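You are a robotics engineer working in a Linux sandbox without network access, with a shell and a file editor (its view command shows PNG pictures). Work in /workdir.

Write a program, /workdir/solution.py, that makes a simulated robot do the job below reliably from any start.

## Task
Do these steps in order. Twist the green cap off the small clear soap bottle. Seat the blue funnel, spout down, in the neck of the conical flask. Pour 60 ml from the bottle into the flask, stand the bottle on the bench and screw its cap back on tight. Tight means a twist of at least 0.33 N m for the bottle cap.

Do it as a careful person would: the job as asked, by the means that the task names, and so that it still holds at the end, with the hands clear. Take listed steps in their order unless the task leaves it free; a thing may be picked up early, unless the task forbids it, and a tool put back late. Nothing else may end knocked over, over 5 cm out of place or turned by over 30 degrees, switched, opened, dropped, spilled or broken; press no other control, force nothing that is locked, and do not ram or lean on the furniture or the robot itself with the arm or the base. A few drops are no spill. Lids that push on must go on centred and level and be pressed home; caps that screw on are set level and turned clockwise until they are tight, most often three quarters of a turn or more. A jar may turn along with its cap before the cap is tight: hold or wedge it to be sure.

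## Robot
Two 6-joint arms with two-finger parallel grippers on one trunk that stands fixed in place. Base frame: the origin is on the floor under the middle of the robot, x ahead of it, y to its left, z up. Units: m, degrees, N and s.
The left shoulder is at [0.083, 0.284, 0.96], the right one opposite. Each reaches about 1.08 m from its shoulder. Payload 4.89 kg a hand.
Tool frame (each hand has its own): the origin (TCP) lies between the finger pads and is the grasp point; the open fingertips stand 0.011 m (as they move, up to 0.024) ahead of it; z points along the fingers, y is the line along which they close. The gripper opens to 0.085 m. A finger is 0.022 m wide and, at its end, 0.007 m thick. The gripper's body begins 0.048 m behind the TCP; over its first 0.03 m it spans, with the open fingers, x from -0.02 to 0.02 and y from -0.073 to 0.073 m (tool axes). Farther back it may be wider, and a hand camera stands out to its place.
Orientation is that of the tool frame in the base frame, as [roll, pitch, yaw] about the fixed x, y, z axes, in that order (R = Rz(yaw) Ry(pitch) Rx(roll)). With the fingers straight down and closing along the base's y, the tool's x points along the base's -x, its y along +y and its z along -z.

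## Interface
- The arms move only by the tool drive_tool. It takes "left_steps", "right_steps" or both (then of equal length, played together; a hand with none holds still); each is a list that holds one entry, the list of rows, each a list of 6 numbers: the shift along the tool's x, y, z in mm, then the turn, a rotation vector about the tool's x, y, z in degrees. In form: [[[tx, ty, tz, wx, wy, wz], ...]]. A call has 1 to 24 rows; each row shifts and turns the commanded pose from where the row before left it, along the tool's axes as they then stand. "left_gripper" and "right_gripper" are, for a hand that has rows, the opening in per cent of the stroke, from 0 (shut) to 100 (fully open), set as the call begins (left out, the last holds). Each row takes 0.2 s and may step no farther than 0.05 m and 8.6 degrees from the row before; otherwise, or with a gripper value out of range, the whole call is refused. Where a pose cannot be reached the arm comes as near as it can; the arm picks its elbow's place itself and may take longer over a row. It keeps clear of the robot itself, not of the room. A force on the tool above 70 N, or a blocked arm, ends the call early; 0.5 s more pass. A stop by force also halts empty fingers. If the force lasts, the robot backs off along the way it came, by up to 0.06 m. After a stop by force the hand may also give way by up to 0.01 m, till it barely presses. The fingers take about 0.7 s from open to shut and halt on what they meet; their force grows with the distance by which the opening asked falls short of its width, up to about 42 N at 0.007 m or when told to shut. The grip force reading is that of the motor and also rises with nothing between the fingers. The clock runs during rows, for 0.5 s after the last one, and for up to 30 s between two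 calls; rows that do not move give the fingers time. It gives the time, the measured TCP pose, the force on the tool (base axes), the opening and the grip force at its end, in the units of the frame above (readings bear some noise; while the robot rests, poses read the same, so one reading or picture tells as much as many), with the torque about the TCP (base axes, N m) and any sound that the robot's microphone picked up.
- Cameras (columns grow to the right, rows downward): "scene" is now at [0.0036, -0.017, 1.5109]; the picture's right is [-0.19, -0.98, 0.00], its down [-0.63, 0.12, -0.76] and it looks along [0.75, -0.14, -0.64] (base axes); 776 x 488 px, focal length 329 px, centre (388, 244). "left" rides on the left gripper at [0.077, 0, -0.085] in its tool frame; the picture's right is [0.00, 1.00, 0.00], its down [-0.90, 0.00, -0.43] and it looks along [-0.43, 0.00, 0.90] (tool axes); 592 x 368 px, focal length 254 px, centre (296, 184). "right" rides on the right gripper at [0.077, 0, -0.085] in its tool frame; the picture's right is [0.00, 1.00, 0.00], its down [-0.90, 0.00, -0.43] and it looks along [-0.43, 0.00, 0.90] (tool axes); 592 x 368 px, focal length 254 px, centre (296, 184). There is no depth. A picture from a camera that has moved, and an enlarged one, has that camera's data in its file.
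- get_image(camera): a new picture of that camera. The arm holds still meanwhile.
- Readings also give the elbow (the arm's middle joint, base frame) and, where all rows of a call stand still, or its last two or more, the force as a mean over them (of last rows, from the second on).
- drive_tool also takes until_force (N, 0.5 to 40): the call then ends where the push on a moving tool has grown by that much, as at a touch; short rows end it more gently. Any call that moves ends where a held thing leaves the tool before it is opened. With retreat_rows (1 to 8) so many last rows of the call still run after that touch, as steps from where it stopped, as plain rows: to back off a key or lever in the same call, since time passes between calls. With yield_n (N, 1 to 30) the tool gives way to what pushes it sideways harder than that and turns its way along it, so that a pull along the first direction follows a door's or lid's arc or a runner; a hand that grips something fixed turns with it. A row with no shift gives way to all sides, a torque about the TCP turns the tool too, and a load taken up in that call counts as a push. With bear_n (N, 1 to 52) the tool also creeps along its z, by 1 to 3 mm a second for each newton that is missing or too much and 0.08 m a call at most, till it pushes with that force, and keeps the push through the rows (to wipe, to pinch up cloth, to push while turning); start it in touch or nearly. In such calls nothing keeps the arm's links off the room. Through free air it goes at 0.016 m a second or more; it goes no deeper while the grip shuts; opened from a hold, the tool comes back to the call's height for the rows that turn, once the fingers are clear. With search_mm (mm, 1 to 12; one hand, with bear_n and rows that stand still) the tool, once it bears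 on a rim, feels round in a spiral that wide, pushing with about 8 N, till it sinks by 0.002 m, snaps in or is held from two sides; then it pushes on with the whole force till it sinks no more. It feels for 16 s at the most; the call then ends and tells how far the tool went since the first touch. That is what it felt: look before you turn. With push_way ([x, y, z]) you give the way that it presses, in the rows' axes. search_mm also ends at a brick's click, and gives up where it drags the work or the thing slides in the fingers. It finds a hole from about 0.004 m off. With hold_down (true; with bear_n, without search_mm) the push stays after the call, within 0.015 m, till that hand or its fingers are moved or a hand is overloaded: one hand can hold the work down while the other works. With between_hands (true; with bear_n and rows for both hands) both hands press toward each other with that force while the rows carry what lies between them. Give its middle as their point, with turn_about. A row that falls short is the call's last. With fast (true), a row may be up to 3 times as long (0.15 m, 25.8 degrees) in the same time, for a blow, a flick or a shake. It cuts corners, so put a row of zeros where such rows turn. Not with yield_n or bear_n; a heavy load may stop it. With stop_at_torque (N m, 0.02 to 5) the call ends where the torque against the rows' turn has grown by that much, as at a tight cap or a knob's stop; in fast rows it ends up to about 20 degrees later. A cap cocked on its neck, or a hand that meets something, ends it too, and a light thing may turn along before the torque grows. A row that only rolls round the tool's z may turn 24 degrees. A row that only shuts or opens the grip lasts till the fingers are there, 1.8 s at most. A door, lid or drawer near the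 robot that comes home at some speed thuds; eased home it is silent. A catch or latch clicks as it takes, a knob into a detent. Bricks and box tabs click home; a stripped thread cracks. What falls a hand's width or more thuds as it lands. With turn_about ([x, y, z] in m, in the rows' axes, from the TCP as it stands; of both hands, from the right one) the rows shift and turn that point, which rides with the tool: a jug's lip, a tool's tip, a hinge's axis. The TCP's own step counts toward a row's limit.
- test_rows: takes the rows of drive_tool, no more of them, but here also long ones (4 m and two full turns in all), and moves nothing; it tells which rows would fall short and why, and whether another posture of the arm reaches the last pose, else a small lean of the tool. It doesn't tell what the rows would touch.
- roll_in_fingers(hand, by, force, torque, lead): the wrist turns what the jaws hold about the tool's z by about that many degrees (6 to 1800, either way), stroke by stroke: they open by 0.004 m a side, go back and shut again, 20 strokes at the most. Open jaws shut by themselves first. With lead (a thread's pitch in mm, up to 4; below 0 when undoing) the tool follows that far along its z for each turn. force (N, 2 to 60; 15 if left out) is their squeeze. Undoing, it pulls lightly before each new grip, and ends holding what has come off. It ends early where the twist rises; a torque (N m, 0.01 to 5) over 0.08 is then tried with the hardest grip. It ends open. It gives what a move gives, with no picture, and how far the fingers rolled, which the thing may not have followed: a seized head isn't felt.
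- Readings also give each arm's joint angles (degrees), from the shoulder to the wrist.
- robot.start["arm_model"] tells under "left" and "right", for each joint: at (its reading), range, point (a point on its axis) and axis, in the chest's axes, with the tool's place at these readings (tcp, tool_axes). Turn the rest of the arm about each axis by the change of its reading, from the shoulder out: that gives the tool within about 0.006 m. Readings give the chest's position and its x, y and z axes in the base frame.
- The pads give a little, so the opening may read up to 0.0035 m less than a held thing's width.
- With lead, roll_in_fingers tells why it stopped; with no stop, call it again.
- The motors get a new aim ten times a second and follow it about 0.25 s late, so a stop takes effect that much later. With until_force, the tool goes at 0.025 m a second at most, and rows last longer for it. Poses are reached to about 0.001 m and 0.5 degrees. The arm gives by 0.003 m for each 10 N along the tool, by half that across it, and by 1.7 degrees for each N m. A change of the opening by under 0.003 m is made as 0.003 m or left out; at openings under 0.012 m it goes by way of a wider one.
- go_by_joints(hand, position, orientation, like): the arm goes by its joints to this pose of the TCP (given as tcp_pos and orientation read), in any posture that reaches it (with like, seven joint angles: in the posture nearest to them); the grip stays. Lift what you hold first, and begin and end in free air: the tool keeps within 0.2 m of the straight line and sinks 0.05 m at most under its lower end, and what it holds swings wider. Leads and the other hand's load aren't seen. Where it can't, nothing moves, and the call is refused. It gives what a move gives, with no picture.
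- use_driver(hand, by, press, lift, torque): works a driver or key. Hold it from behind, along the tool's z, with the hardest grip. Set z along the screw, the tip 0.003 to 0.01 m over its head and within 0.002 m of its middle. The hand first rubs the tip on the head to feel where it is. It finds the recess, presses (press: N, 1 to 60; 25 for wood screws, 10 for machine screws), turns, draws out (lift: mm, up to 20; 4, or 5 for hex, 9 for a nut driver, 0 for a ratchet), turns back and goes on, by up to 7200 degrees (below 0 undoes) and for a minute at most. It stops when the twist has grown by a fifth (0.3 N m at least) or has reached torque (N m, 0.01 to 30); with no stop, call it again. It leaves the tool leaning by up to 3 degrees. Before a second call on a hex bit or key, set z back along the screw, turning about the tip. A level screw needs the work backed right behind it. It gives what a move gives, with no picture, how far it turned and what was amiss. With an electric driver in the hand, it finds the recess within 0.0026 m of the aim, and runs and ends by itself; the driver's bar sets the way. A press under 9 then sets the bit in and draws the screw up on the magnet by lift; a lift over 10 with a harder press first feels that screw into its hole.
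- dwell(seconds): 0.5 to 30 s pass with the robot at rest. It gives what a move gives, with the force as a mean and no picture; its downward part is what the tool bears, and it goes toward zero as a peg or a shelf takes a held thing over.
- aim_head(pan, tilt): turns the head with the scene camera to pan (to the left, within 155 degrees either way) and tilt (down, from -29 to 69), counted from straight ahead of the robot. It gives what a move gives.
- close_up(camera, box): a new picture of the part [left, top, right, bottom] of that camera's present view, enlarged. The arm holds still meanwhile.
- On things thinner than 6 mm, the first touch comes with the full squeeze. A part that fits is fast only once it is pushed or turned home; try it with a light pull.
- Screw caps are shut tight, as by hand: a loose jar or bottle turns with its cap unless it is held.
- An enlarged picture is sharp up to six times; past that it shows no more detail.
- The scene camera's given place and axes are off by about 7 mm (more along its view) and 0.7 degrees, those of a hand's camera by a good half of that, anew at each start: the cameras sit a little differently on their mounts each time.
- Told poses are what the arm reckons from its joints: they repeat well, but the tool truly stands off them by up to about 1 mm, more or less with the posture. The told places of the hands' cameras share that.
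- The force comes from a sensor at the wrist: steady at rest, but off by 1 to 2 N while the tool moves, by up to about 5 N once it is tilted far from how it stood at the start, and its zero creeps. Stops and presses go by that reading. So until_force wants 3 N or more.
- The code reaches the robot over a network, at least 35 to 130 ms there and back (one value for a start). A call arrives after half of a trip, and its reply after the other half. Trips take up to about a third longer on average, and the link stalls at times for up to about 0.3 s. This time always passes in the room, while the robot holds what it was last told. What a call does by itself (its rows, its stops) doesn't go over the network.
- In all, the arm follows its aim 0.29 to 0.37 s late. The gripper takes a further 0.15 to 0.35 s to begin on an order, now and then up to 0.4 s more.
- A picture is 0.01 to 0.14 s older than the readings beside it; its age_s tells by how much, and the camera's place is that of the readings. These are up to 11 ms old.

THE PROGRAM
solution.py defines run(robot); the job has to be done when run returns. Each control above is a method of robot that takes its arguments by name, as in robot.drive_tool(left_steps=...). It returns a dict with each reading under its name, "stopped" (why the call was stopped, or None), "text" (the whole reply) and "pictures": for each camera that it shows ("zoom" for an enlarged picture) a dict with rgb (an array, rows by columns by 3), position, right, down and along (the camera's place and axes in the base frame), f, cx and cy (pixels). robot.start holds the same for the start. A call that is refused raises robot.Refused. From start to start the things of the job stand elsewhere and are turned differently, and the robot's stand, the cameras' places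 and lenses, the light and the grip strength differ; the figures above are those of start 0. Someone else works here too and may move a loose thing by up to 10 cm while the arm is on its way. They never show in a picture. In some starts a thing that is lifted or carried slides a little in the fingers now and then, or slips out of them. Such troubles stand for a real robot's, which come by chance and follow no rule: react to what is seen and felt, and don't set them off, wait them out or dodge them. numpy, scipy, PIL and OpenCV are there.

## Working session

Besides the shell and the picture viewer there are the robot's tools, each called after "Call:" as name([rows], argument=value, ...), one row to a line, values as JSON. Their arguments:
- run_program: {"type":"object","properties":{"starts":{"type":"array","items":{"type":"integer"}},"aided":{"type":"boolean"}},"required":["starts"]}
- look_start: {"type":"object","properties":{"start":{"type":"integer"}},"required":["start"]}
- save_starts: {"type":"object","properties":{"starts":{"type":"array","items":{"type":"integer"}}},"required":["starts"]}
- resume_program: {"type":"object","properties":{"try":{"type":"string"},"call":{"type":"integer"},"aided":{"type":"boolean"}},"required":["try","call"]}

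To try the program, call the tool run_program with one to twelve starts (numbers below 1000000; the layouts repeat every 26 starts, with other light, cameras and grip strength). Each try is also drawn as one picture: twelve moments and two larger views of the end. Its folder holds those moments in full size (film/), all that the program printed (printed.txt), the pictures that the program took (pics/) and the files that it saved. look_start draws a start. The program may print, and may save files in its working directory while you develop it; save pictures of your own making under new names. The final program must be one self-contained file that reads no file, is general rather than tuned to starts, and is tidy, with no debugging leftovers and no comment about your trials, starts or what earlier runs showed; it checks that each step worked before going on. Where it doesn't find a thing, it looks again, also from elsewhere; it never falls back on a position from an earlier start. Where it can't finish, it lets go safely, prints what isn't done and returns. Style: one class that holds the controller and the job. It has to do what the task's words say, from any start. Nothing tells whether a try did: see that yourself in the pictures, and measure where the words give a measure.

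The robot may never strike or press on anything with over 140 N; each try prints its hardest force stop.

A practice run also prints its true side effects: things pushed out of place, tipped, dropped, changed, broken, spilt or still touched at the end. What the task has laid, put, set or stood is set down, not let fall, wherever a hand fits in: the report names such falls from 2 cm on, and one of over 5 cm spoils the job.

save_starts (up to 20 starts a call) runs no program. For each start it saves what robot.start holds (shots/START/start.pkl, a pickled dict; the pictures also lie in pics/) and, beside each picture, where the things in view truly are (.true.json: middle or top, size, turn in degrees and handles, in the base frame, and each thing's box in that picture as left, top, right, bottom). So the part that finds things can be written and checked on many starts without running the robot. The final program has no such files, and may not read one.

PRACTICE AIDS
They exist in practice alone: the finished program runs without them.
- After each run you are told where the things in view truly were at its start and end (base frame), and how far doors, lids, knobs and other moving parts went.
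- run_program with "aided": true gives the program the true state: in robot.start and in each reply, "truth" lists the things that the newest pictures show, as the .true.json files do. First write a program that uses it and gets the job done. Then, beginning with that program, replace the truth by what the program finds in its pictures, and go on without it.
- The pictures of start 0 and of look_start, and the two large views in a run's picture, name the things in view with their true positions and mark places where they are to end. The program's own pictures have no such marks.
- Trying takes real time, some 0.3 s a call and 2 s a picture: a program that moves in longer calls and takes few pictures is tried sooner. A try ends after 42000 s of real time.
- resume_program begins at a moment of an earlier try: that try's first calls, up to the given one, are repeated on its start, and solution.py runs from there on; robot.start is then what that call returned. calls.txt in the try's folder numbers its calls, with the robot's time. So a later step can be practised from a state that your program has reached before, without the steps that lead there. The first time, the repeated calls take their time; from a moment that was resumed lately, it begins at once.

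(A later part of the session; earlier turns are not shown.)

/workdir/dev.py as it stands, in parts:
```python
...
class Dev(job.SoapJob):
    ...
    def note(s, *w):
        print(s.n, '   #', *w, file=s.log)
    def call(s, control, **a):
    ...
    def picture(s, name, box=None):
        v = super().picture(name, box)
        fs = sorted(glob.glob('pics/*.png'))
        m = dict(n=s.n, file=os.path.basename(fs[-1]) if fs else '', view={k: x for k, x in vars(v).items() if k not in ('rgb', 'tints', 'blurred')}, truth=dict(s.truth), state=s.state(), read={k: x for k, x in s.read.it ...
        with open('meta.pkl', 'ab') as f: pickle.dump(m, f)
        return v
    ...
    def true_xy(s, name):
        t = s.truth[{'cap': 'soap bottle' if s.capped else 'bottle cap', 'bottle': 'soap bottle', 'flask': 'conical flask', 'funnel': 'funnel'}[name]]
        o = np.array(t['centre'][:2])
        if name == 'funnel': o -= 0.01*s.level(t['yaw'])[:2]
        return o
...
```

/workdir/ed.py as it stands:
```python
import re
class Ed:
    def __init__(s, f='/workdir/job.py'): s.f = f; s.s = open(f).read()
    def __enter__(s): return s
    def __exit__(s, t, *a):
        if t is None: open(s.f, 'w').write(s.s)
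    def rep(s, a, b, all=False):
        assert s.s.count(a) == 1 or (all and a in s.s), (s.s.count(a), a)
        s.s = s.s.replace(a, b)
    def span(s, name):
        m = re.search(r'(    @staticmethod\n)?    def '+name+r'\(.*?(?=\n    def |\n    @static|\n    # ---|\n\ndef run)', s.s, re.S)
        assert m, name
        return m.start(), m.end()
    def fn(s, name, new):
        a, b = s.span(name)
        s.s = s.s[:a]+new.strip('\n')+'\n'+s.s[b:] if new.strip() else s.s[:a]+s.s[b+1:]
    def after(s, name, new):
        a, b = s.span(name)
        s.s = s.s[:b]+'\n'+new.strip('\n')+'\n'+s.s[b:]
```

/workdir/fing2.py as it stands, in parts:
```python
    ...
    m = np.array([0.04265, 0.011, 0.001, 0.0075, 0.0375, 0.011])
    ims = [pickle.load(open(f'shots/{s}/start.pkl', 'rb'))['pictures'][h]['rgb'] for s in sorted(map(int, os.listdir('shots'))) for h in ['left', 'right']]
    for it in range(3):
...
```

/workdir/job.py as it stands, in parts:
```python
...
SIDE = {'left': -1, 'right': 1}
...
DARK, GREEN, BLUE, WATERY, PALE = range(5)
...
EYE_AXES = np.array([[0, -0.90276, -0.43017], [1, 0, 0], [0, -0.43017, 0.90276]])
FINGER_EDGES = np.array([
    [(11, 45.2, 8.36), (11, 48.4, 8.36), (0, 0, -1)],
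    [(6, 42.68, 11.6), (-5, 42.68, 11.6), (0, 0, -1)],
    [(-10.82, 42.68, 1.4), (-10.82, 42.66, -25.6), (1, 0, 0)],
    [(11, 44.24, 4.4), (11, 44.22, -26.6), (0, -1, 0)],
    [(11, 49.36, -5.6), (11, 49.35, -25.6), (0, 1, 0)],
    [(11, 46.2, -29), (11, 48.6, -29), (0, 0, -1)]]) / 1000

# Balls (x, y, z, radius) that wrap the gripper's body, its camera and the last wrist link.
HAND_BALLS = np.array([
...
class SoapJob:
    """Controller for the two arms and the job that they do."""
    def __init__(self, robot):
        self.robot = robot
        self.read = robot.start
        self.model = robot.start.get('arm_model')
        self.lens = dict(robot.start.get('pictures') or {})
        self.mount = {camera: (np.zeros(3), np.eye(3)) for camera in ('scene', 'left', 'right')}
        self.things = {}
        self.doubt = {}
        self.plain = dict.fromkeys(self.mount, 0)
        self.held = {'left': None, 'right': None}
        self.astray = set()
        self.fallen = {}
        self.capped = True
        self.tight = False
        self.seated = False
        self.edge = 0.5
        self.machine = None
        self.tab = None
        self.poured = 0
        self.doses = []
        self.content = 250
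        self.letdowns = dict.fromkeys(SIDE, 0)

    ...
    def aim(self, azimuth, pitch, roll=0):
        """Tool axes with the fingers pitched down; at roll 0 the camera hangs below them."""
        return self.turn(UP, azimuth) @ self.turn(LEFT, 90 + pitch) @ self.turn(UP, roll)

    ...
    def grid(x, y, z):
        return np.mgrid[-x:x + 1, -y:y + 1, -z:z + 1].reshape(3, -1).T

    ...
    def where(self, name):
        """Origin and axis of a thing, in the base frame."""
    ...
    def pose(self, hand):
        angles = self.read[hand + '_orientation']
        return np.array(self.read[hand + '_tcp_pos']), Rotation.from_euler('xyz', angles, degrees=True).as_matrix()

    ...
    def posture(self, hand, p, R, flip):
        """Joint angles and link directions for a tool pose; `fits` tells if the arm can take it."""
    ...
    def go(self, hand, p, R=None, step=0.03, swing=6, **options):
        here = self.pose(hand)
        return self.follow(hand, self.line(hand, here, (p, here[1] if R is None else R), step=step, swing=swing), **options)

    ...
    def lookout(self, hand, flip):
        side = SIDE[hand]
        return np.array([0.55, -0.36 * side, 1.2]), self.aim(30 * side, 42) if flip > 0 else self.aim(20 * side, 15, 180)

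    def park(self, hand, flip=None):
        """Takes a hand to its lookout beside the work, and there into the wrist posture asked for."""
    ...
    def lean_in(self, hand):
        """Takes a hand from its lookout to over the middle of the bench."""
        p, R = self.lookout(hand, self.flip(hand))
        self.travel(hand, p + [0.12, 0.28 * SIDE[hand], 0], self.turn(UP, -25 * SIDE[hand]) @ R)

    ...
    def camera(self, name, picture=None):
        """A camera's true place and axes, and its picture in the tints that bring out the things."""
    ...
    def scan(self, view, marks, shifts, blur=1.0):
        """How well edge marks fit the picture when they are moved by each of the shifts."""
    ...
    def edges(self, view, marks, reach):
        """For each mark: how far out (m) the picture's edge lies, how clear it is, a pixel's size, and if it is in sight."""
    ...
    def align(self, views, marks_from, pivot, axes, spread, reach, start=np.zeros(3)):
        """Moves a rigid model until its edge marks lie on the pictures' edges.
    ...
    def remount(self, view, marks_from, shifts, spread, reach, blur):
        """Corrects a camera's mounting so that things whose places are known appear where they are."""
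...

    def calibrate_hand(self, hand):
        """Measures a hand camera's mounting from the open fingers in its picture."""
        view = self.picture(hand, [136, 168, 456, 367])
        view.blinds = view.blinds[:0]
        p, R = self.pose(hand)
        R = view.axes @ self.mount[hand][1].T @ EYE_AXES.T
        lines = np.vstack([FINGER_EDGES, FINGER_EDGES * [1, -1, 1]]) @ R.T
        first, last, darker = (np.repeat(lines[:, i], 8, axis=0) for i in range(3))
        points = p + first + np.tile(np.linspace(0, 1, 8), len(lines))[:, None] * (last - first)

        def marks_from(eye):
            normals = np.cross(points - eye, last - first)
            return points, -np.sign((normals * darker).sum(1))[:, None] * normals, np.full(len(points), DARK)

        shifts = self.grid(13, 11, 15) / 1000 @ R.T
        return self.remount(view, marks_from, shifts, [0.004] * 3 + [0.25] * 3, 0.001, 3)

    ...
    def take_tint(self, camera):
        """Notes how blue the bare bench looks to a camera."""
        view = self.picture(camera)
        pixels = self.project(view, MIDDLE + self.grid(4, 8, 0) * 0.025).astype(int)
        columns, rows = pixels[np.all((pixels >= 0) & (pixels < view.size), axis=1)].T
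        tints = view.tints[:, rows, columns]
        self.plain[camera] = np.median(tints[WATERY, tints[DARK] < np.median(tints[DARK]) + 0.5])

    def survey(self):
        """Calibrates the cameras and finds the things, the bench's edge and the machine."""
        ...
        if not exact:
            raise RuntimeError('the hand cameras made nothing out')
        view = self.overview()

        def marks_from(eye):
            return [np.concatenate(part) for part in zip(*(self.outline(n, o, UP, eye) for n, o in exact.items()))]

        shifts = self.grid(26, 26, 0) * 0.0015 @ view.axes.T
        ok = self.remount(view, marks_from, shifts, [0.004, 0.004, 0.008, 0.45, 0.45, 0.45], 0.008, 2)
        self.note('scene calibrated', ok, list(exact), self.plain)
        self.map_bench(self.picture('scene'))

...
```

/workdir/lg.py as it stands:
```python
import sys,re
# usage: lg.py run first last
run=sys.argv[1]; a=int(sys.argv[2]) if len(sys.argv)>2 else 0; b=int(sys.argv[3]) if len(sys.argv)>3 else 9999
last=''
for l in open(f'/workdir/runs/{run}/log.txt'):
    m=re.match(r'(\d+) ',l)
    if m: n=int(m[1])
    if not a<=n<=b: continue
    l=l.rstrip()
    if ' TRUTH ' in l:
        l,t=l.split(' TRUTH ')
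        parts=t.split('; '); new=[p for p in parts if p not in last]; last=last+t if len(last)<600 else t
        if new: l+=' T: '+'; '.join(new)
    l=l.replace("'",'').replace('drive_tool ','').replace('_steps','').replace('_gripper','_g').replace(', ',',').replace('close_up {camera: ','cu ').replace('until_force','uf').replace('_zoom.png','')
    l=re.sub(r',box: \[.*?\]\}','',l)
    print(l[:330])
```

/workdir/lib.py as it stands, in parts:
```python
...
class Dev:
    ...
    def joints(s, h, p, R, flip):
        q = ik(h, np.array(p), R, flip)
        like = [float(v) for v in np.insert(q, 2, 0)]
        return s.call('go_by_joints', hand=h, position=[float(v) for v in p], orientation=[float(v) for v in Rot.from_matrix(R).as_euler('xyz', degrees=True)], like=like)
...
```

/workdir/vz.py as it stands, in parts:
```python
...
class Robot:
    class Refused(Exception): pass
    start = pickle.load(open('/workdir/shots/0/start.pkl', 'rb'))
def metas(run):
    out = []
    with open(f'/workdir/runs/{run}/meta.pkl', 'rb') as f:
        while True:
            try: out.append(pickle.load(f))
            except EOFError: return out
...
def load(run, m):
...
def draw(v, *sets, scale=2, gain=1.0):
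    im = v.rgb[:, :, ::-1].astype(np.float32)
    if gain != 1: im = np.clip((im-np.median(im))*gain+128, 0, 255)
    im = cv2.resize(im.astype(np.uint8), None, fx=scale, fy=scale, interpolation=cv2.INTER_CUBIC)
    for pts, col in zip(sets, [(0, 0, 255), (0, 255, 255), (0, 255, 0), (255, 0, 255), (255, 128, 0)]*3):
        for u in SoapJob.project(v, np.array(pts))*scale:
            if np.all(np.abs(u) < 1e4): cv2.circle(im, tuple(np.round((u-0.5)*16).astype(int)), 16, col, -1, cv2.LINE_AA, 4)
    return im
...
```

View /workdir/tmp/m.png

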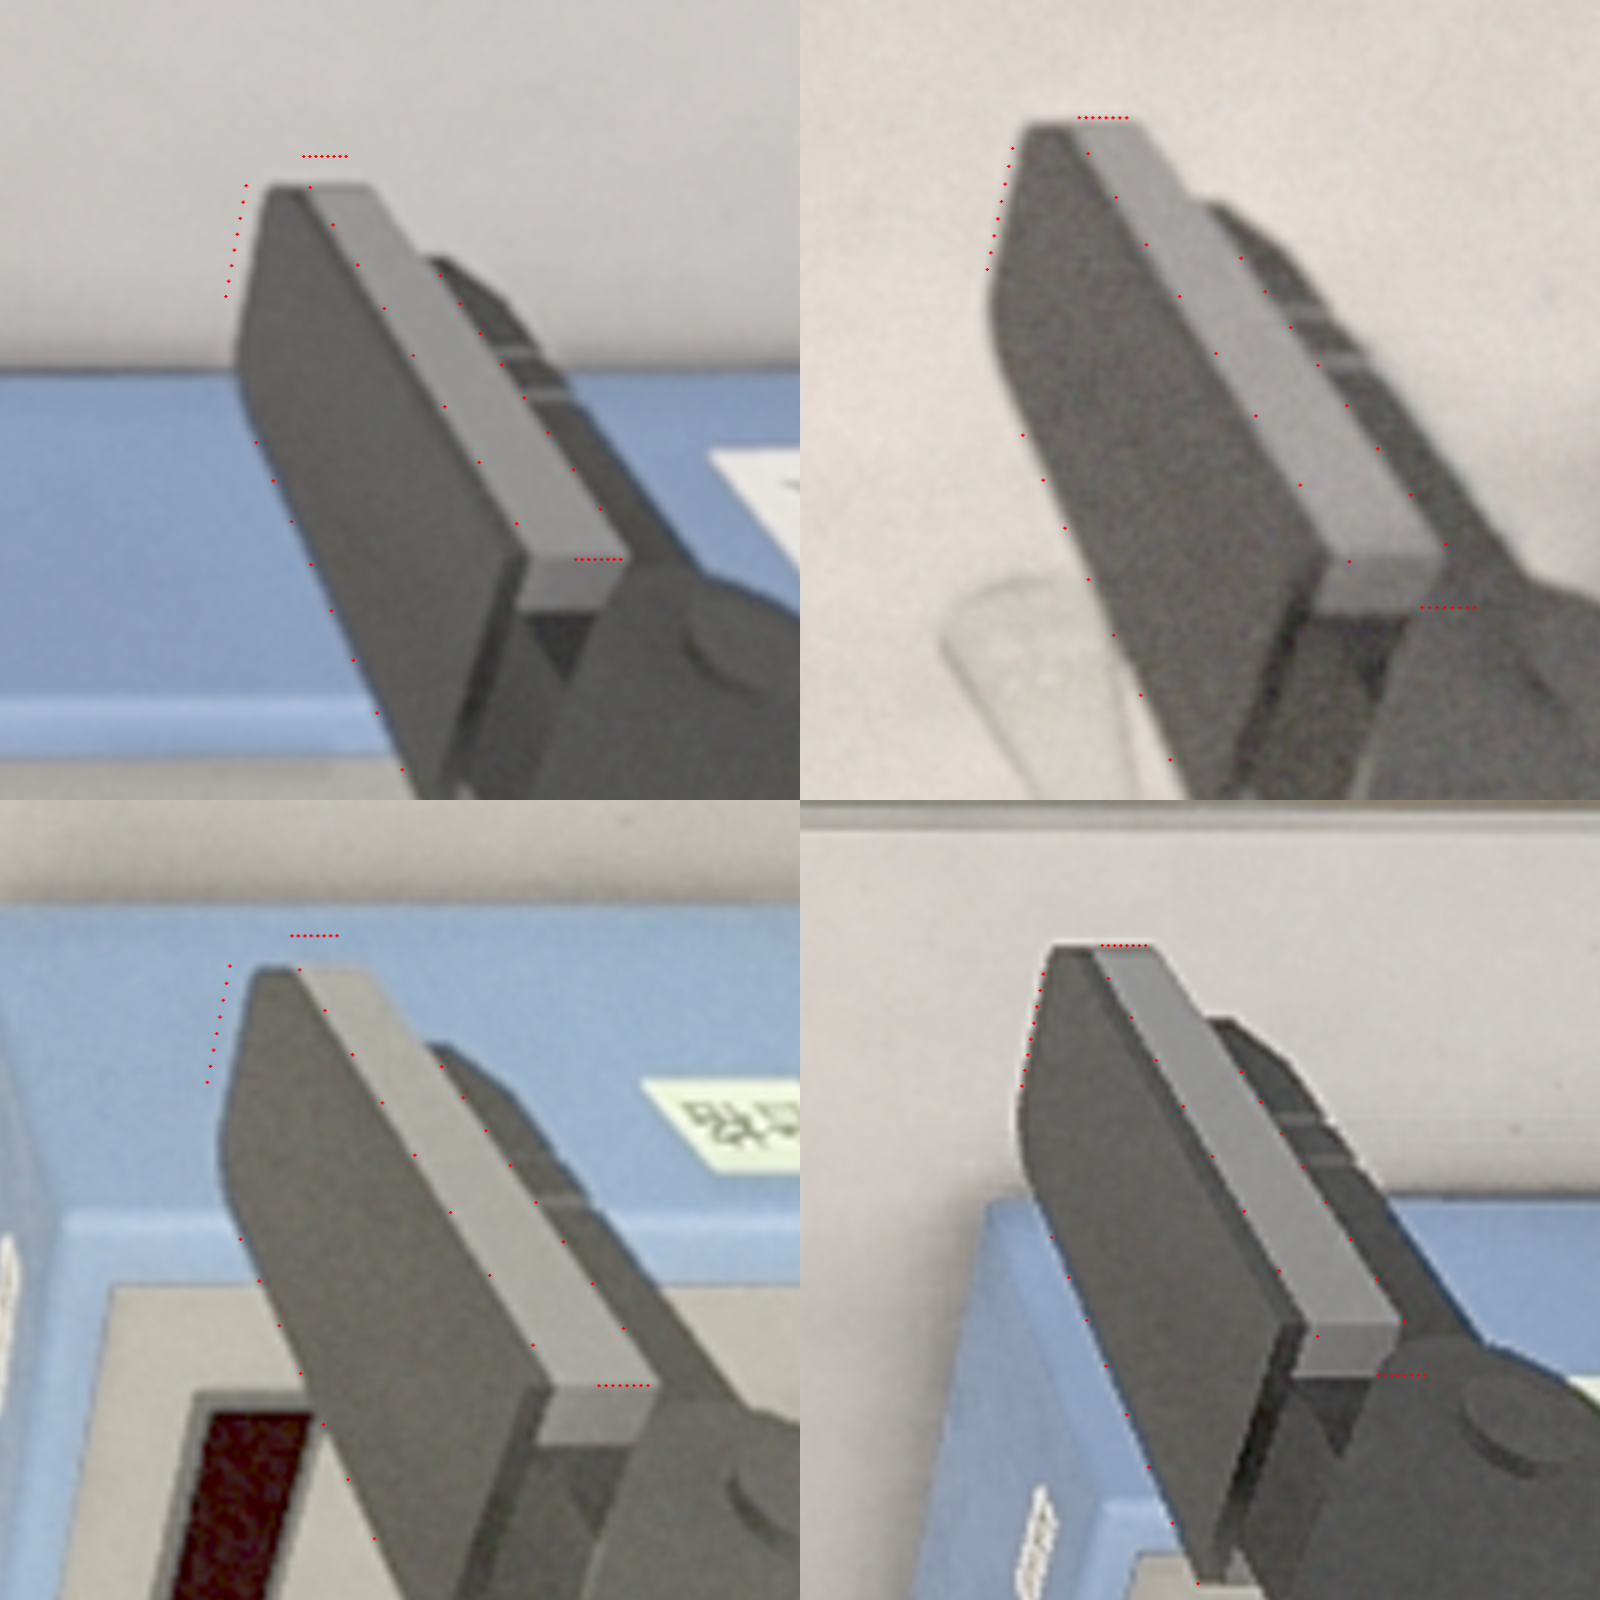

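```bash
cd /workdir; cat > t.py <<'E'
from vz import *
import job
job.FINGER_EDGES[5,:2,2]=-0.0259
job.FINGER_EDGES[5,0,1]=0.0452; job.FINGER_EDGES[5,1,1]=0.0484
FE=job.FINGER_EDGES
starts=sorted(int(os.path.basename(d)) for d in glob.glob('shots/*') if os.path.exists(d+'/start.pkl'))
def cal(st,hand,FE):
    r=Robot(); r.start=st; j=SoapJob(r)
    view=j.camera(hand,st['pictures'][hand]); view.blinds=view.blinds[:0]
    p, R = j.pose(hand)
    R = view.axes @ EYE_AXES.T
    lines = np.vstack([FE, FE * [1, -1, 1]]) @ R.T
    first, last, darker = (np.repeat(lines[:, i], 8, axis=0) for i in range(3))
    points = p + first + np.tile(np.linspace(0, 1, 8), len(lines))[:, None] * (last - first)
    def marks_from(eye):
        normals = np.cross(points - eye, last - first)
        return points, -np.sign((normals * darker).sum(1))[:, None] * normals, np.full(len(points), DARK)
    shifts = j.grid(11, 11, 22) / 1000 @ view.axes.T
    ok=j.remount(view, marks_from, shifts, [0.003,0.003,0.007] + [0.25] * 3, 0.001, 2)
    v=j.camera(hand,st['pictures'][hand]); v.blinds=v.blinds[:0]
    m=marks_from(v.eye)
    miss,clear,pixel,seen=j.edges(v,(m[0],m[1]/norm(m[1],axis=1)[:,None],m[2]),0.0006)
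    return j,v,miss,clear,pixel,seen
res=[]
for s in starts:
    st=pickle.load(open(f'shots/{s}/start.pkl','rb'))
    for hand in SIDE:
        j,v,miss,clear,pixel,seen=cal(st,hand,FE)
        res.append((s,hand,j.mount[hand],miss,clear,pixel,seen))
pickle.dump(res,open('tmp/cal.pkl','wb'))
M=np.array([r[3] for r in res])*1000; C=np.array([r[4] for r in res])
print(len(res))
print('median miss'); print(np.median(M,0).reshape(12,8).round(2))
print('mad'); print(np.median(abs(M-np.median(M,0)),0).reshape(12,8).round(2))
print('clear'); print(np.median(C,0).reshape(12,8).round(2))
S=np.array([r[2][0] for r in res])*1000; print(S.mean(0),S.std(0),abs(S).max(0))
sh=np.array([((abs(r[3])<1.3*r[5])*np.clip(2*r[4],0,1)).mean() for r in res]); print(np.sort(sh)[:12].round(2),np.median(sh))
E
python t.py
```

```text
184
median miss
[[-0.13 -0.    0.01  0.    0.    0.01  0.01 -0.03]
 [-0.12 -0.1  -0.11 -0.09 -0.1  -0.09 -0.1  -0.09]
 [-0.09 -0.09 -0.08 -0.09 -0.09 -0.07 -0.07 -0.17]
 [-0.22 -0.22 -0.22 -0.2  -0.2  -0.2  -0.19 -0.58]
 [-0.01 -0.01  0.05  0.03 -0.01  0.    0.02 -0.01]
 [ 0.04  0.04  0.04  0.03  0.03  0.04  0.02 -0.06]
 [-0.1   0.01  0.02  0.01  0.01  0.   -0.01 -0.04]
 [-0.11 -0.11 -0.1  -0.11 -0.11 -0.11 -0.13 -0.12]
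 [-0.13 -0.13 -0.12 -0.1  -0.09 -0.09 -0.08 -0.19]
 [-0.23 -0.22 -0.23 -0.22 -0.22 -0.21 -0.2  -0.59]
 [-0.01  0.    0.05  0.02  0.02  0.02  0.02  0.02]
 [ 0.05  0.04  0.04  0.05  0.05  0.04  0.03 -0.07]]
mad
[[0.11 0.08 0.06 0.07 0.07 0.08 0.08 0.09]
 [0.05 0.04 0.04 0.04 0.05 0.05 0.06 0.06]
 [0.05 0.04 0.04 0.03 0.04 0.04 0.04 0.1 ]
 [0.08 0.08 0.07 0.08 0.08 0.08 0.08 0.08]
 [0.03 0.03 0.03 0.06 0.03 0.03 0.04 0.06]
 [0.04 0.04 0.04 0.04 0.04 0.04 0.04 0.04]
 [0.1  0.07 0.07 0.07 0.07 0.08 0.07 0.08]
 [0.05 0.05 0.05 0.05 0.05 0.05 0.06 0.06]
 [0.05 0.05 0.05 0.04 0.04 0.04 0.04 0.11]
 [0.08 0.07 0.08 0.08 0.08 0.08 0.08 0.06]
 [0.03 0.02 0.04 0.06 0.03 0.03 0.03 0.07]
 [0.04 0.04 0.04 0.04 0.04 0.04 0.04 0.05]]
clear
[[1. 1. 1. 1. 1. 1. 1. 1.]
 [1. 1. 1. 1. 1. 1. 1. 1.]
 [1. 1. 1. 1. 1. 1. 1. 1.]
 [1. 1. 1. 1. 1. 1. 1. 1.]
 [1. 1. 1. 1. 1. 1. 1. 1.]
 [1. 1. 1. 1. 1. 1. 1. 1.]
 [1. 1. 1. 1. 1. 1. 1. 1.]
 [1. 1. 1. 1. 1. 1. 1. 1.]
 [1. 1. 1. 1. 1. 1. 1. 1.]
 [1. 1. 1. 1. 1. 1. 1. 1.]
 [1. 1. 1. 1. 1. 1. 1. 1.]
 [1. 1. 1. 1. 1. 1. 1. 1.]]
[-0.1439 -0.2915  0.9649] [2.247  2.2856 5.2209] [ 6.5796  7.5151 20.4292]
[0.33 0.39 0.41 0.44 0.44 0.67 0.79 0.8  0.81 0.82 0.82 0.82] 0.96875
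```

```bash
cd /workdir; cat > t2.py <<'E'
from vz import *
res=pickle.load(open('tmp/cal.pkl','rb'))
sh=np.array([((abs(r[3])<1.3*r[5])*np.clip(2*r[4],0,1)).mean() for r in res])
FE=FINGER_EDGES.copy(); FE[5,:2,2]=-0.0259; FE[5,0,1]=0.0452; FE[5,1,1]=0.0484
ims=[]
for i in np.argsort(sh)[:9]:
    s,hand,mount,*_=res[i]; print(s,hand,(mount[0]*1000).round(1),sh[i].round(2))
    st=pickle.load(open(f'shots/{s}/start.pkl','rb')); r=Robot(); r.start=st; j=SoapJob(r); j.mount[hand]=mount
    v=j.camera(hand,st['pictures'][hand]); p,R=j.pose(hand)
    lines = np.vstack([FE, FE * [1, -1, 1]]) @ R.T
    first, last, darker = (np.repeat(lines[:, i], 8, axis=0) for i in range(3))
    pts= p + first + np.tile(np.linspace(0, 1, 8), len(lines))[:, None] * (last - first)
    v.rgb=(255*(v.rgb/255.)**0.5).astype(np.uint8)
    ims.append(draw(v,pts,scale=2)[330:,200:1000])
cv2.imwrite('tmp/m.png',np.vstack([np.hstack(ims[i:i+2]) for i in range(0,8,2)]))
S=np.array([r[2][0] for r in res])*1000; g=sh>0.7; print(S[g].mean(0),S[g].std(0),np.median(S[g],0))
E
python t2.py
```

```text
156 right [-0.5  1.9 -1.2] 0.33
29 right [ 3.6 -2.7 -6.1] 0.39
16 right [-2.  -2.4  4.3] 0.41
52 right [-1.7 -0.7  1.7] 0.44
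116 left [-0.3  0.1 -5. ] 0.44
141 right [ 2.1  0.5 -5.3] 0.67
12 right [ 1.1 -0.   0.4] 0.79
78 right [-3.2  1.1 -6.4] 0.8
153 left [ 0.1 -1.6  6.1] 0.81
[-0.1548 -0.2832  1.0626] [2.2539 2.3049 5.2317] [-0.1151 -0.2191  0.5386]
```

View /workdir/tmp/m.png

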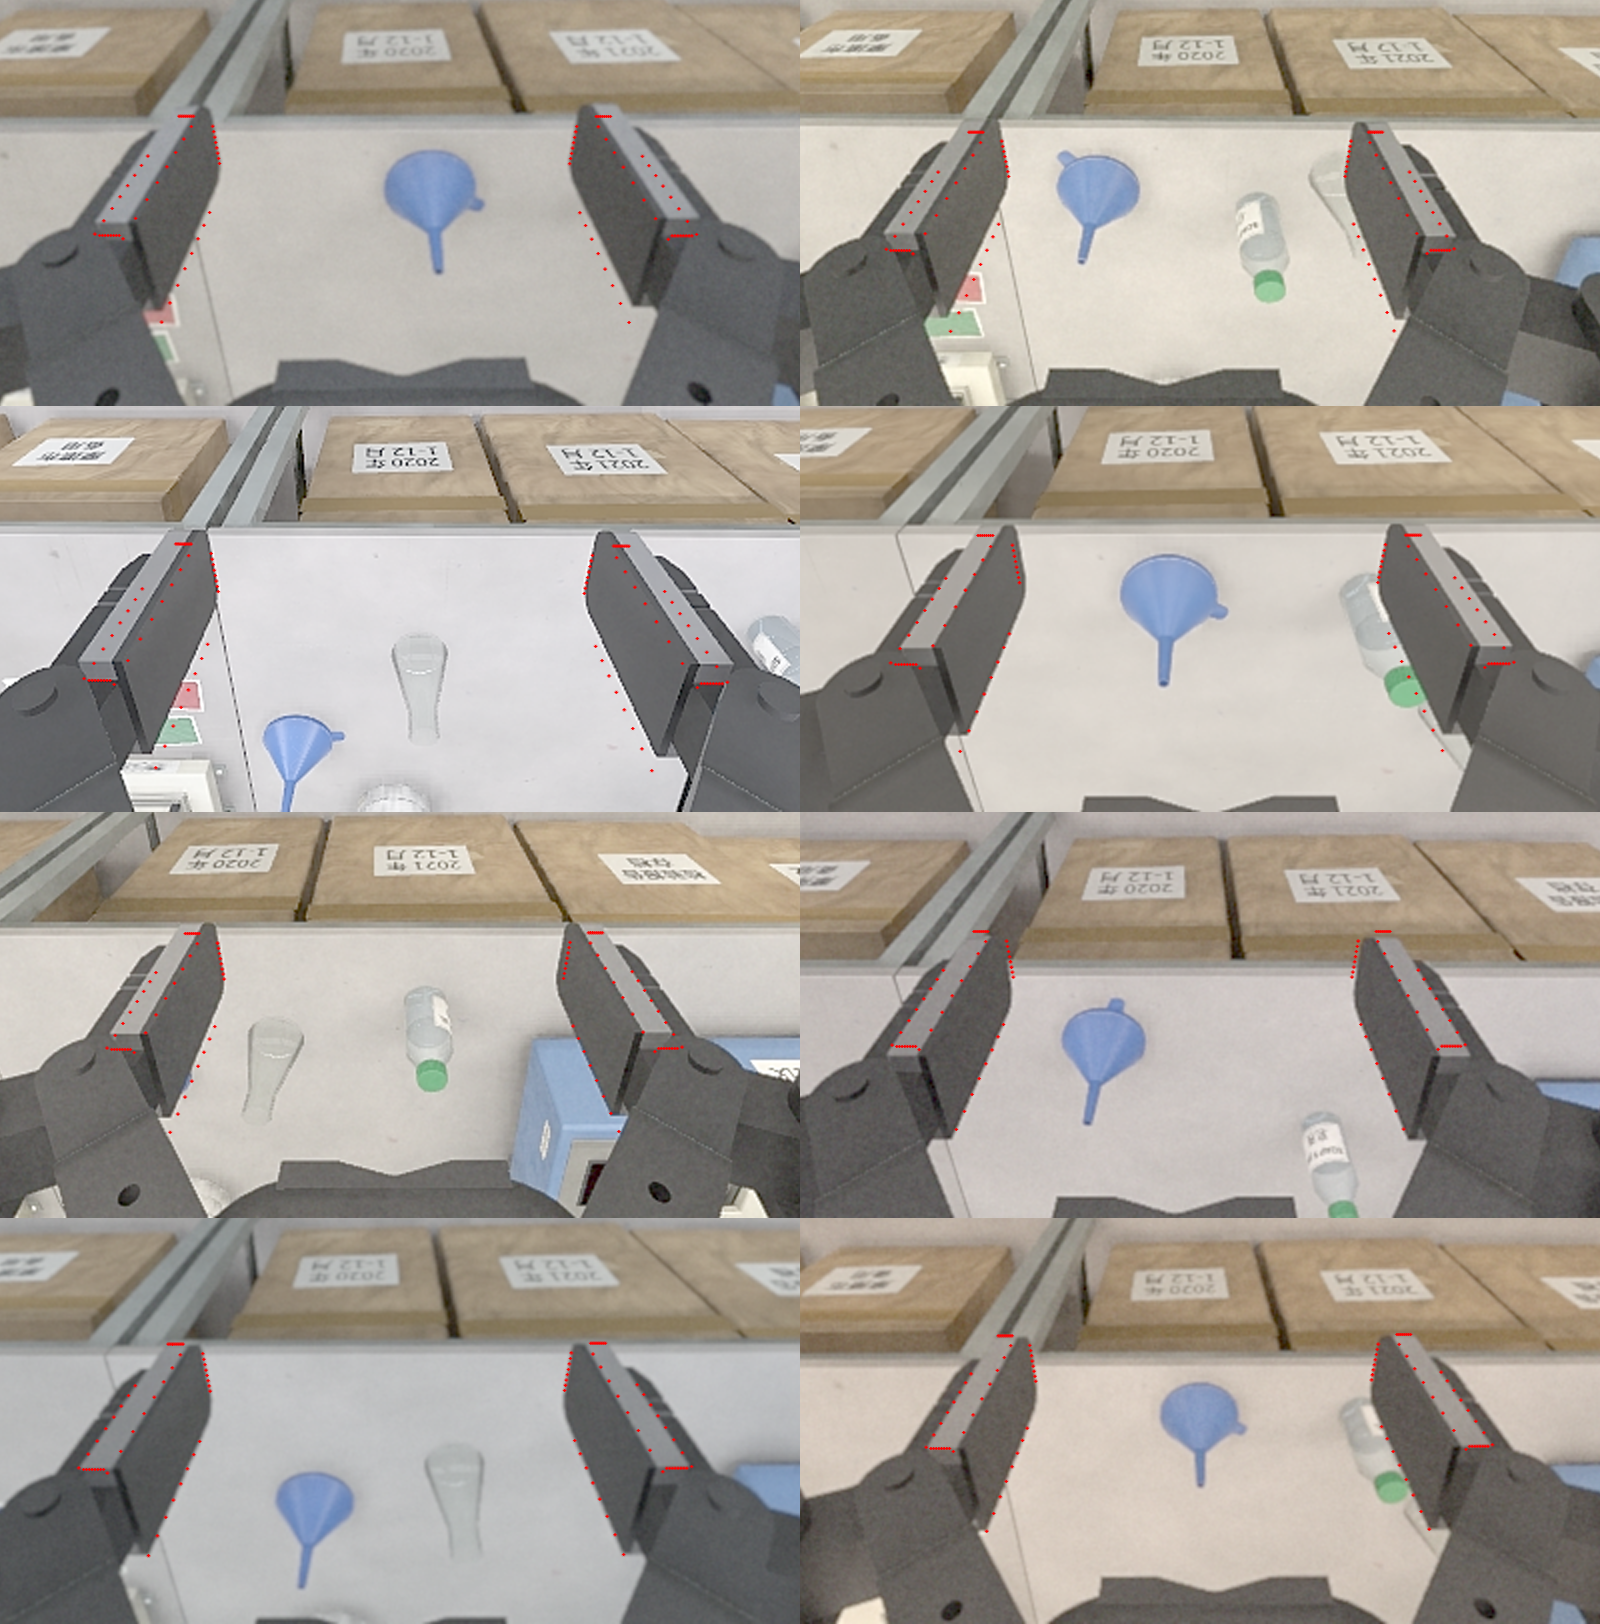

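```bash
cd /workdir; cat > t.py <<'E'
from ed import *
with Ed() as e:
    a=e.s.index('FINGER_EDGES = np.array(['); b=e.s.index('# Balls (x, y, z, radius)')
    e.s=e.s[:a]+'''FINGER_EDGES = np.array([
    [(11, 45.4, 7.7), (11, 48.3, 7.7), (0, 0, -1)],
    [(6, 42.68, 10.9), (-5, 42.68, 10.9), (0, 0, -1)],
    [(-10.82, 42.68, 0.7), (-10.82, 42.66, -24.5), (1, 0, 0)],
    [(11, 44.1, 3.7), (11, 44.1, -24.5), (0, -1, 0)],
    [(11, 49.36, -6.3), (11, 49.35, -24.5), (0, 1, 0)],
    [(11, 45.2, -26.6), (11, 48.2, -26.6), (0, 0, -1)]]) / 1000

'''+e.s[b:]
    e.fn('remount','''
    def remount(self, view, marks_from, shifts, spread, reach, blur, least):
        """Corrects a camera's mounting so that things whose places are known appear there, if the `least` share fits."""
        start = shifts[self.scan(view, marks_from(view.eye), shifts, blur).argmax()]
        shift, rotation, (share,) = self.align([view], marks_from, view.eye, view.axes, spread, reach, start)
        self.note('remount', view.name, round(share, 2))
        if share > least:
            old_shift, old_twist = self.mount[view.name]
            self.mount[view.name] = (old_shift - old_twist @ view.axes.T @ rotation.T @ shift,
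                                     old_twist @ view.axes.T @ rotation.T @ view.axes)
        return share > least
''')
    e.fn('calibrate_hand','''
    def calibrate_hand(self, hand, over):
        """Measures a hand camera's mounting from the open fingers, seen against the bright bench."""
        self.go(hand, np.array([over[0], -SIDE[hand] * over[1], 1.19]), self.aim(25 * SIDE[hand], 90), step=0.04, swing=7, opening=100)
        self.call('dwell', seconds=0.5)
        view = self.picture(hand, [136, 168, 456, 367])
        view.blinds = view.blinds[:0]
        R = view.axes @ self.mount[hand][1].T @ EYE_AXES.T
        lines = np.vstack([FINGER_EDGES, FINGER_EDGES * [1, -1, 1]]) @ R.T
        first, last, darker = (np.repeat(lines[:, i], 8, axis=0) for i in range(3))
        points = self.pose(hand)[0] + first + np.tile(np.linspace(0, 1, 8), len(lines))[:, None] * (last - first)

        def marks_from(eye):
            normals = np.cross(points - eye, last - first)
            return points, -np.sign((normals * darker).sum(1))[:, None] * normals, np.full(len(points), DARK)

        shifts = self.grid(11, 11, 24) / 1000 @ view.axes.T
        return self.remount(view, marks_from, shifts, [0.003, 0.003, 0.007, 0.25, 0.25, 0.25], 0.001, 3, 0.75)
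''')
    e.rep('''        for hand in SIDE:
            self.go(hand, *self.lookout(hand, 1), step=0.04, swing=7, opening=100)
        self.call('dwell', seconds=0.5)
        for camera in self.mount:
            self.take_tint(camera)
        for hand in SIDE:
            if not self.calibrate_hand(hand):
                self.lean_in(hand)
                self.calibrate_hand(hand)
                self.park(hand)
''','''        for hand in SIDE:
            if not any(self.calibrate_hand(hand, over) for over in ((0.6, 0.27), (0.65, 0.23), (0.55, 0.3))):
                raise RuntimeError(f'the {hand} camera did not make out its fingers')
            self.go(hand, *self.lookout(hand, 1), step=0.04, swing=7)
        for camera in self.mount:
            self.take_tint(camera)
''')
    e.rep('''        ok = self.remount(view, marks_from, shifts, [0.004, 0.004, 0.008, 0.45, 0.45, 0.45], 0.008, 2)
        self.note('scene calibrated', ok, list(exact), self.plain)
''','''        if not self.remount(view, marks_from, shifts, [0.004, 0.004, 0.009, 0.45, 0.45, 0.45], 0.008, 2, 0.45):
            raise RuntimeError('the cameras do not agree on where the things are')
''')
E
python t.py; cat > solution.py <<'E'
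import sys; sys.path.insert(0, '/workdir')
from dev import *
def run(robot):
    j=Dev(robot); j.survey()
    for h in j.mount: print(h,(j.mount[h][0]*1000).round(1),Rotation.from_matrix(j.mount[h][1]).as_rotvec(degrees=True).round(2))
    print({n:((j.where(n)[0][:2]-j.true_xy(n))*1000).round(1).tolist() for n in j.things})
E
python - <<'E'
from vz import *
j=SoapJob(Robot())
for h in SIDE:
  for over in ((0.6, 0.27), (0.65, 0.23), (0.55, 0.3)):
    a=j.posture(h,np.array([over[0], -SIDE[h] * over[1], 1.19]), j.aim(25 * SIDE[h], 90),1); print(h,a.fits,a.joints.round())
E
```

```text
left True [  2.   8.   0.  75.  83.  90. -23.]
left True [  5.  16.   0.  64.  81.  90. -20.]
left True [ -2.  -0.   0.  83.  83.  90. -27.]
right True [  2.   8.   0.  75.  83.  90. -23.]
right True [  5.  16.   0.  64.  81.  90. -20.]
right True [ -2.  -0.   0.  83.  83.  90. -27.]
```

```bash
cd /workdir; cat > t.py <<'E'
from ed import *
with Ed() as e:
    e.rep("self.aim(25 * SIDE[hand], 90), step=0.04","self.aim(0, 90), step=0.04")
    e.rep("((0.6, 0.27), (0.65, 0.23), (0.55, 0.3))","((0.6, 0.21), (0.66, 0.18), (0.55, 0.26))")
E
python t.py
```

```text
(no output)
```

Call:
run_program(starts=[18,24,156,29,16,22], aided=true)

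```text
start 18: the program ran to its end; ended at 18 s after 23 calls; force stops 0; side effects: none; picture: runs/025_start18/film.png
truly, at the start (base frame, m): soap bottle middle [0.749, 0.154, 0.869], turned -79.0 degrees; funnel middle [0.768, -0.183, 0.862], turned -27.0 degrees; conical flask middle [0.733, 0.019, 0.867], turned -38.0 degrees; bottle cap middle [0.749, 0.154, 0.932], turned -79.0 degrees
truly, at the end (base frame, m): soap bottle middle [0.749, 0.154, 0.869], turned -79.0 degrees; funnel middle [0.768, -0.183, 0.862], turned -27.0 degrees; conical flask middle [0.733, 0.019, 0.867], turned -38.0 degrees; bottle cap middle [0.749, 0.154, 0.932], turned -79.0 degrees
scene [6.1 2.1 3.1] [-0.18  0.64 -0.02]
left [ 0.5 -1.7 19.9] [0.06 0.21 0.08]
right [-1.6 -1.1  2.1] [0.23 0.06 0.08]
{'funnel': [2.4, -0.6], 'bottle': [1.9, -3.3], 'flask': [1.3, -3.9]}

start 24: the program ran to its end; ended at 18 s after 23 calls; force stops 0; side effects: none; picture: runs/025_start24/film.png
truly, at the start (base frame, m): soap bottle middle [0.88, 0.23, 0.869], turned 17.0 degrees; funnel middle [0.9, -0.166, 0.862], turned 164.0 degrees; conical flask middle [1.042, 0.129, 0.867], turned -60.0 degrees
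truly, at the end (base frame, m): soap bottle middle [0.88, 0.23, 0.869], turned 17.0 degrees; funnel middle [0.9, -0.166, 0.862], turned 164.0 degrees; conical flask middle [1.042, 0.129, 0.867], turned -60.0 degrees; bottle cap middle [0.88, 0.23, 0.932], turned 17.0 degrees
scene [2.9 2.2 4.7] [ 0.04 -0.02  0.29]
left [-0.4 -0.1 -0.4] [0.21 0.05 0.26]
right [0.8 0.9 9.1] [-0.04 -0.21 -0.35]
{'funnel': [-2.8, -0.6], 'bottle': [3.4, 0.5], 'flask': [2.4, 1.7]}

start 156: the program ran to its end; ended at 20 s after 23 calls; force stops 0; side effects: none; picture: runs/025_start156/film.png
truly, at the start (base frame, m): soap bottle middle [0.81, 0.132, 0.869], turned -144.0 degrees; funnel middle [0.818, -0.089, 0.862], turned 64.0 degrees; conical flask middle [1.003, 0.271, 0.867], turned 77.0 degrees
truly, at the end (base frame, m): soap bottle middle [0.81, 0.132, 0.869], turned -144.0 degrees; funnel middle [0.818, -0.089, 0.862], turned 64.0 degrees; conical flask middle [1.003, 0.271, 0.867], turned 77.0 degrees; bottle cap middle [0.81, 0.132, 0.932], turned -144.0 degrees
scene [ 4.1  6.1 15.5] [-0.5   0.09  1.11]
left [ 1.8 -2.8 10.6] [ 0.1   0.03 -0.03]
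right [-1.   5.  -1.6] [0.15 0.21 0.34]
{'funnel': [0.2, -1.2], 'bottle': [6.2, -4.1], 'flask': [11.6, -3.5]}

start 29: the program ran to its end; ended at 17 s after 23 calls; force stops 0; side effects: none; picture: runs/025_start29/film.png
truly, at the start (base frame, m): soap bottle middle [0.811, -0.034, 0.869], turned -17.0 degrees; funnel middle [0.772, -0.262, 0.862], turned -142.0 degrees; conical flask middle [0.749, 0.074, 0.867], turned -17.0 degrees
truly, at the end (base frame, m): soap bottle middle [0.811, -0.034, 0.869], turned -17.0 degrees; funnel middle [0.772, -0.262, 0.862], turned -142.0 degrees; conical flask middle [0.749, 0.074, 0.867], turned -17.0 degrees
scene [ -1.7   1.  -20.5] [ 0.35 -0.45  0.09]
left [-1.5  0.1 -1.3] [ 0.17  0.01 -0.01]
right [ 3.6  0.6 -6.2] [-0.    0.05 -0.35]
{'funnel': [0.5, -2.3], 'bottle': [1.1, -1.9], 'flask': [1.1, 0.2]}

start 16: the program ran to its end; ended at 19 s after 23 calls; force stops 0; side effects: none; picture: runs/025_start16/film.png
truly, at the start (base frame, m): soap bottle middle [0.838, 0.386, 0.869], turned 35.0 degrees; funnel middle [1.085, -0.297, 0.862], turned 95.0 degrees; conical flask middle [0.886, -0.112, 0.867], turned 2.0 degrees
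truly, at the end (base frame, m): soap bottle middle [0.838, 0.386, 0.869], turned 35.0 degrees; funnel middle [1.085, -0.297, 0.862], turned 95.0 degrees; conical flask middle [0.886, -0.112, 0.867], turned 2.0 degrees; bottle cap middle [0.838, 0.386, 0.932], turned 35.0 degrees
scene [ 2.7 -0.8 -1.9] [0.26 0.24 0.05]
left [-0.4  1.3 -0.9] [ 0.01  0.11 -0.2 ]
right [-2.   1.3  5. ] [ 0.02 -0.13 -0.23]
{'funnel': [1.6, -1.0], 'bottle': [1.9, -0.7], 'flask': [-0.1, -1.3]}

start 22: the program ran to its end; ended at 19 s after 23 calls; force stops 0; side effects: none; picture: runs/025_start22/film.png
truly, at the start (base frame, m): soap bottle middle [0.872, 0.346, 0.869], turned 43.0 degrees; funnel middle [0.963, 0.001, 0.862], turned 149.0 degrees; conical flask middle [0.967, 0.19, 0.867], turned 119.0 degrees
truly, at the end (base frame, m): soap bottle middle [0.872, 0.346, 0.869], turned 43.0 degrees; funnel middle [0.963, 0.001, 0.862], turned 149.0 degrees; conical flask middle [0.967, 0.19, 0.867], turned 119.0 degrees; bottle cap middle [0.872, 0.346, 0.932], turned 43.0 degrees
scene [  2.   -1.9 -13.2] [ 0.42  0.45 -0.14]
left [ 0.2  4.4 -8.6] [0.04 0.07 0.07]
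right [ 3.1 -0.2 10.8] [0.12 0.09 0.06]
{'funnel': [2.1, 1.7], 'bottle': [-3.6, 1.3], 'flask': [-6.7, 2.9]}
```

```bash
cd /workdir; for s in 156 22 18; do python lg.py 025_start$s | grep '#' | cut -c1-120; done; cat > t2.py <<'E'
from vz import *
ims=[]
for run in ('025_start156','025_start18'):
  for m in metas(run):
    if 'calibrate_hand' in m['caller']:
        j,v,m=load(run,m); hand=v.name
        mount=metas(run)[-1]['state']['mount'][hand]
        v.eye=v.eye+v.axes@mount[0]; v.axes=v.axes@mount[1]
        p,R=j.pose(hand); FE=FINGER_EDGES
        lines = np.vstack([FE, FE * [1, -1, 1]]) @ R.T
        first, last, darker = (np.repeat(lines[:, i], 8, axis=0) for i in range(3))
        pts= p + first + np.tile(np.linspace(0, 1, 8), len(lines))[:, None] * (last - first)
        v.rgb=(255*(v.rgb/255.)**0.5).astype(np.uint8)
        ims.append(draw(v,pts,scale=2)); print(v.rgb.shape)
grid(ims,2,W=950)
E
python t2.py
```

```text
4    # remount left 1.0
8    # remount right 1.0
14    # confirm scene funnel [ 0.8392 -0.0979  0.8   ] 0.58 0.0001
15    # confirm right funnel [ 0.8138 -0.0991  0.8   ] 0.95 -0.0007
17    # confirm scene cap [0.8375 0.14   0.9228] 0.59 0.0001
18    # confirm left cap [0.8162 0.1279 0.9228] 1.0 0.0015
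20    # confirm scene flask [1.0577 0.2904 0.8   ] 0.54 -0.0
21    # confirm left flask [1.0146 0.2675 0.8   ] 0.63 0.0002
22    # remount scene 0.74
23    # STATE survey_23 at call 23
4    # remount left 1.0
8    # remount right 1.0
14    # confirm scene funnel [0.9535 0.0085 0.8   ] 0.61 -0.0001
15    # confirm right funnel [ 0.9736 -0.0024  0.8   ] 0.99 -0.0003
17    # confirm scene cap [0.8515 0.3491 0.9228] 1.0 -0.0004
18    # confirm left cap [0.8684 0.3473 0.9228] 1.0 -0.0011
20    # confirm scene flask [0.9479 0.1979 0.8   ] 0.62 -0.0001
21    # confirm left flask [0.9603 0.1929 0.8   ] 0.77 -0.0002
22    # remount scene 0.79
23    # STATE survey_23 at call 23
4    # remount left 0.97
8    # remount right 0.99
14    # confirm scene funnel [ 0.7705 -0.1634  0.8   ] 0.94 -0.0001
15    # confirm right funnel [ 0.7615 -0.179   0.8   ] 0.94 -0.0002
17    # confirm scene cap [0.7584 0.1692 0.9228] 1.0 0.0001
18    # confirm left cap [0.7509 0.1507 0.9228] 1.0 0.0006
20    # confirm scene flask [0.7431 0.034  0.8   ] 0.93 0.0003
21    # confirm left flask [0.7343 0.0151 0.8   ] 0.79 0.0013
22    # remount scene 0.75
23    # STATE survey_23 at call 23
(368, 592, 3)
(368, 592, 3)
(368, 592, 3)
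(368, 592, 3)
```

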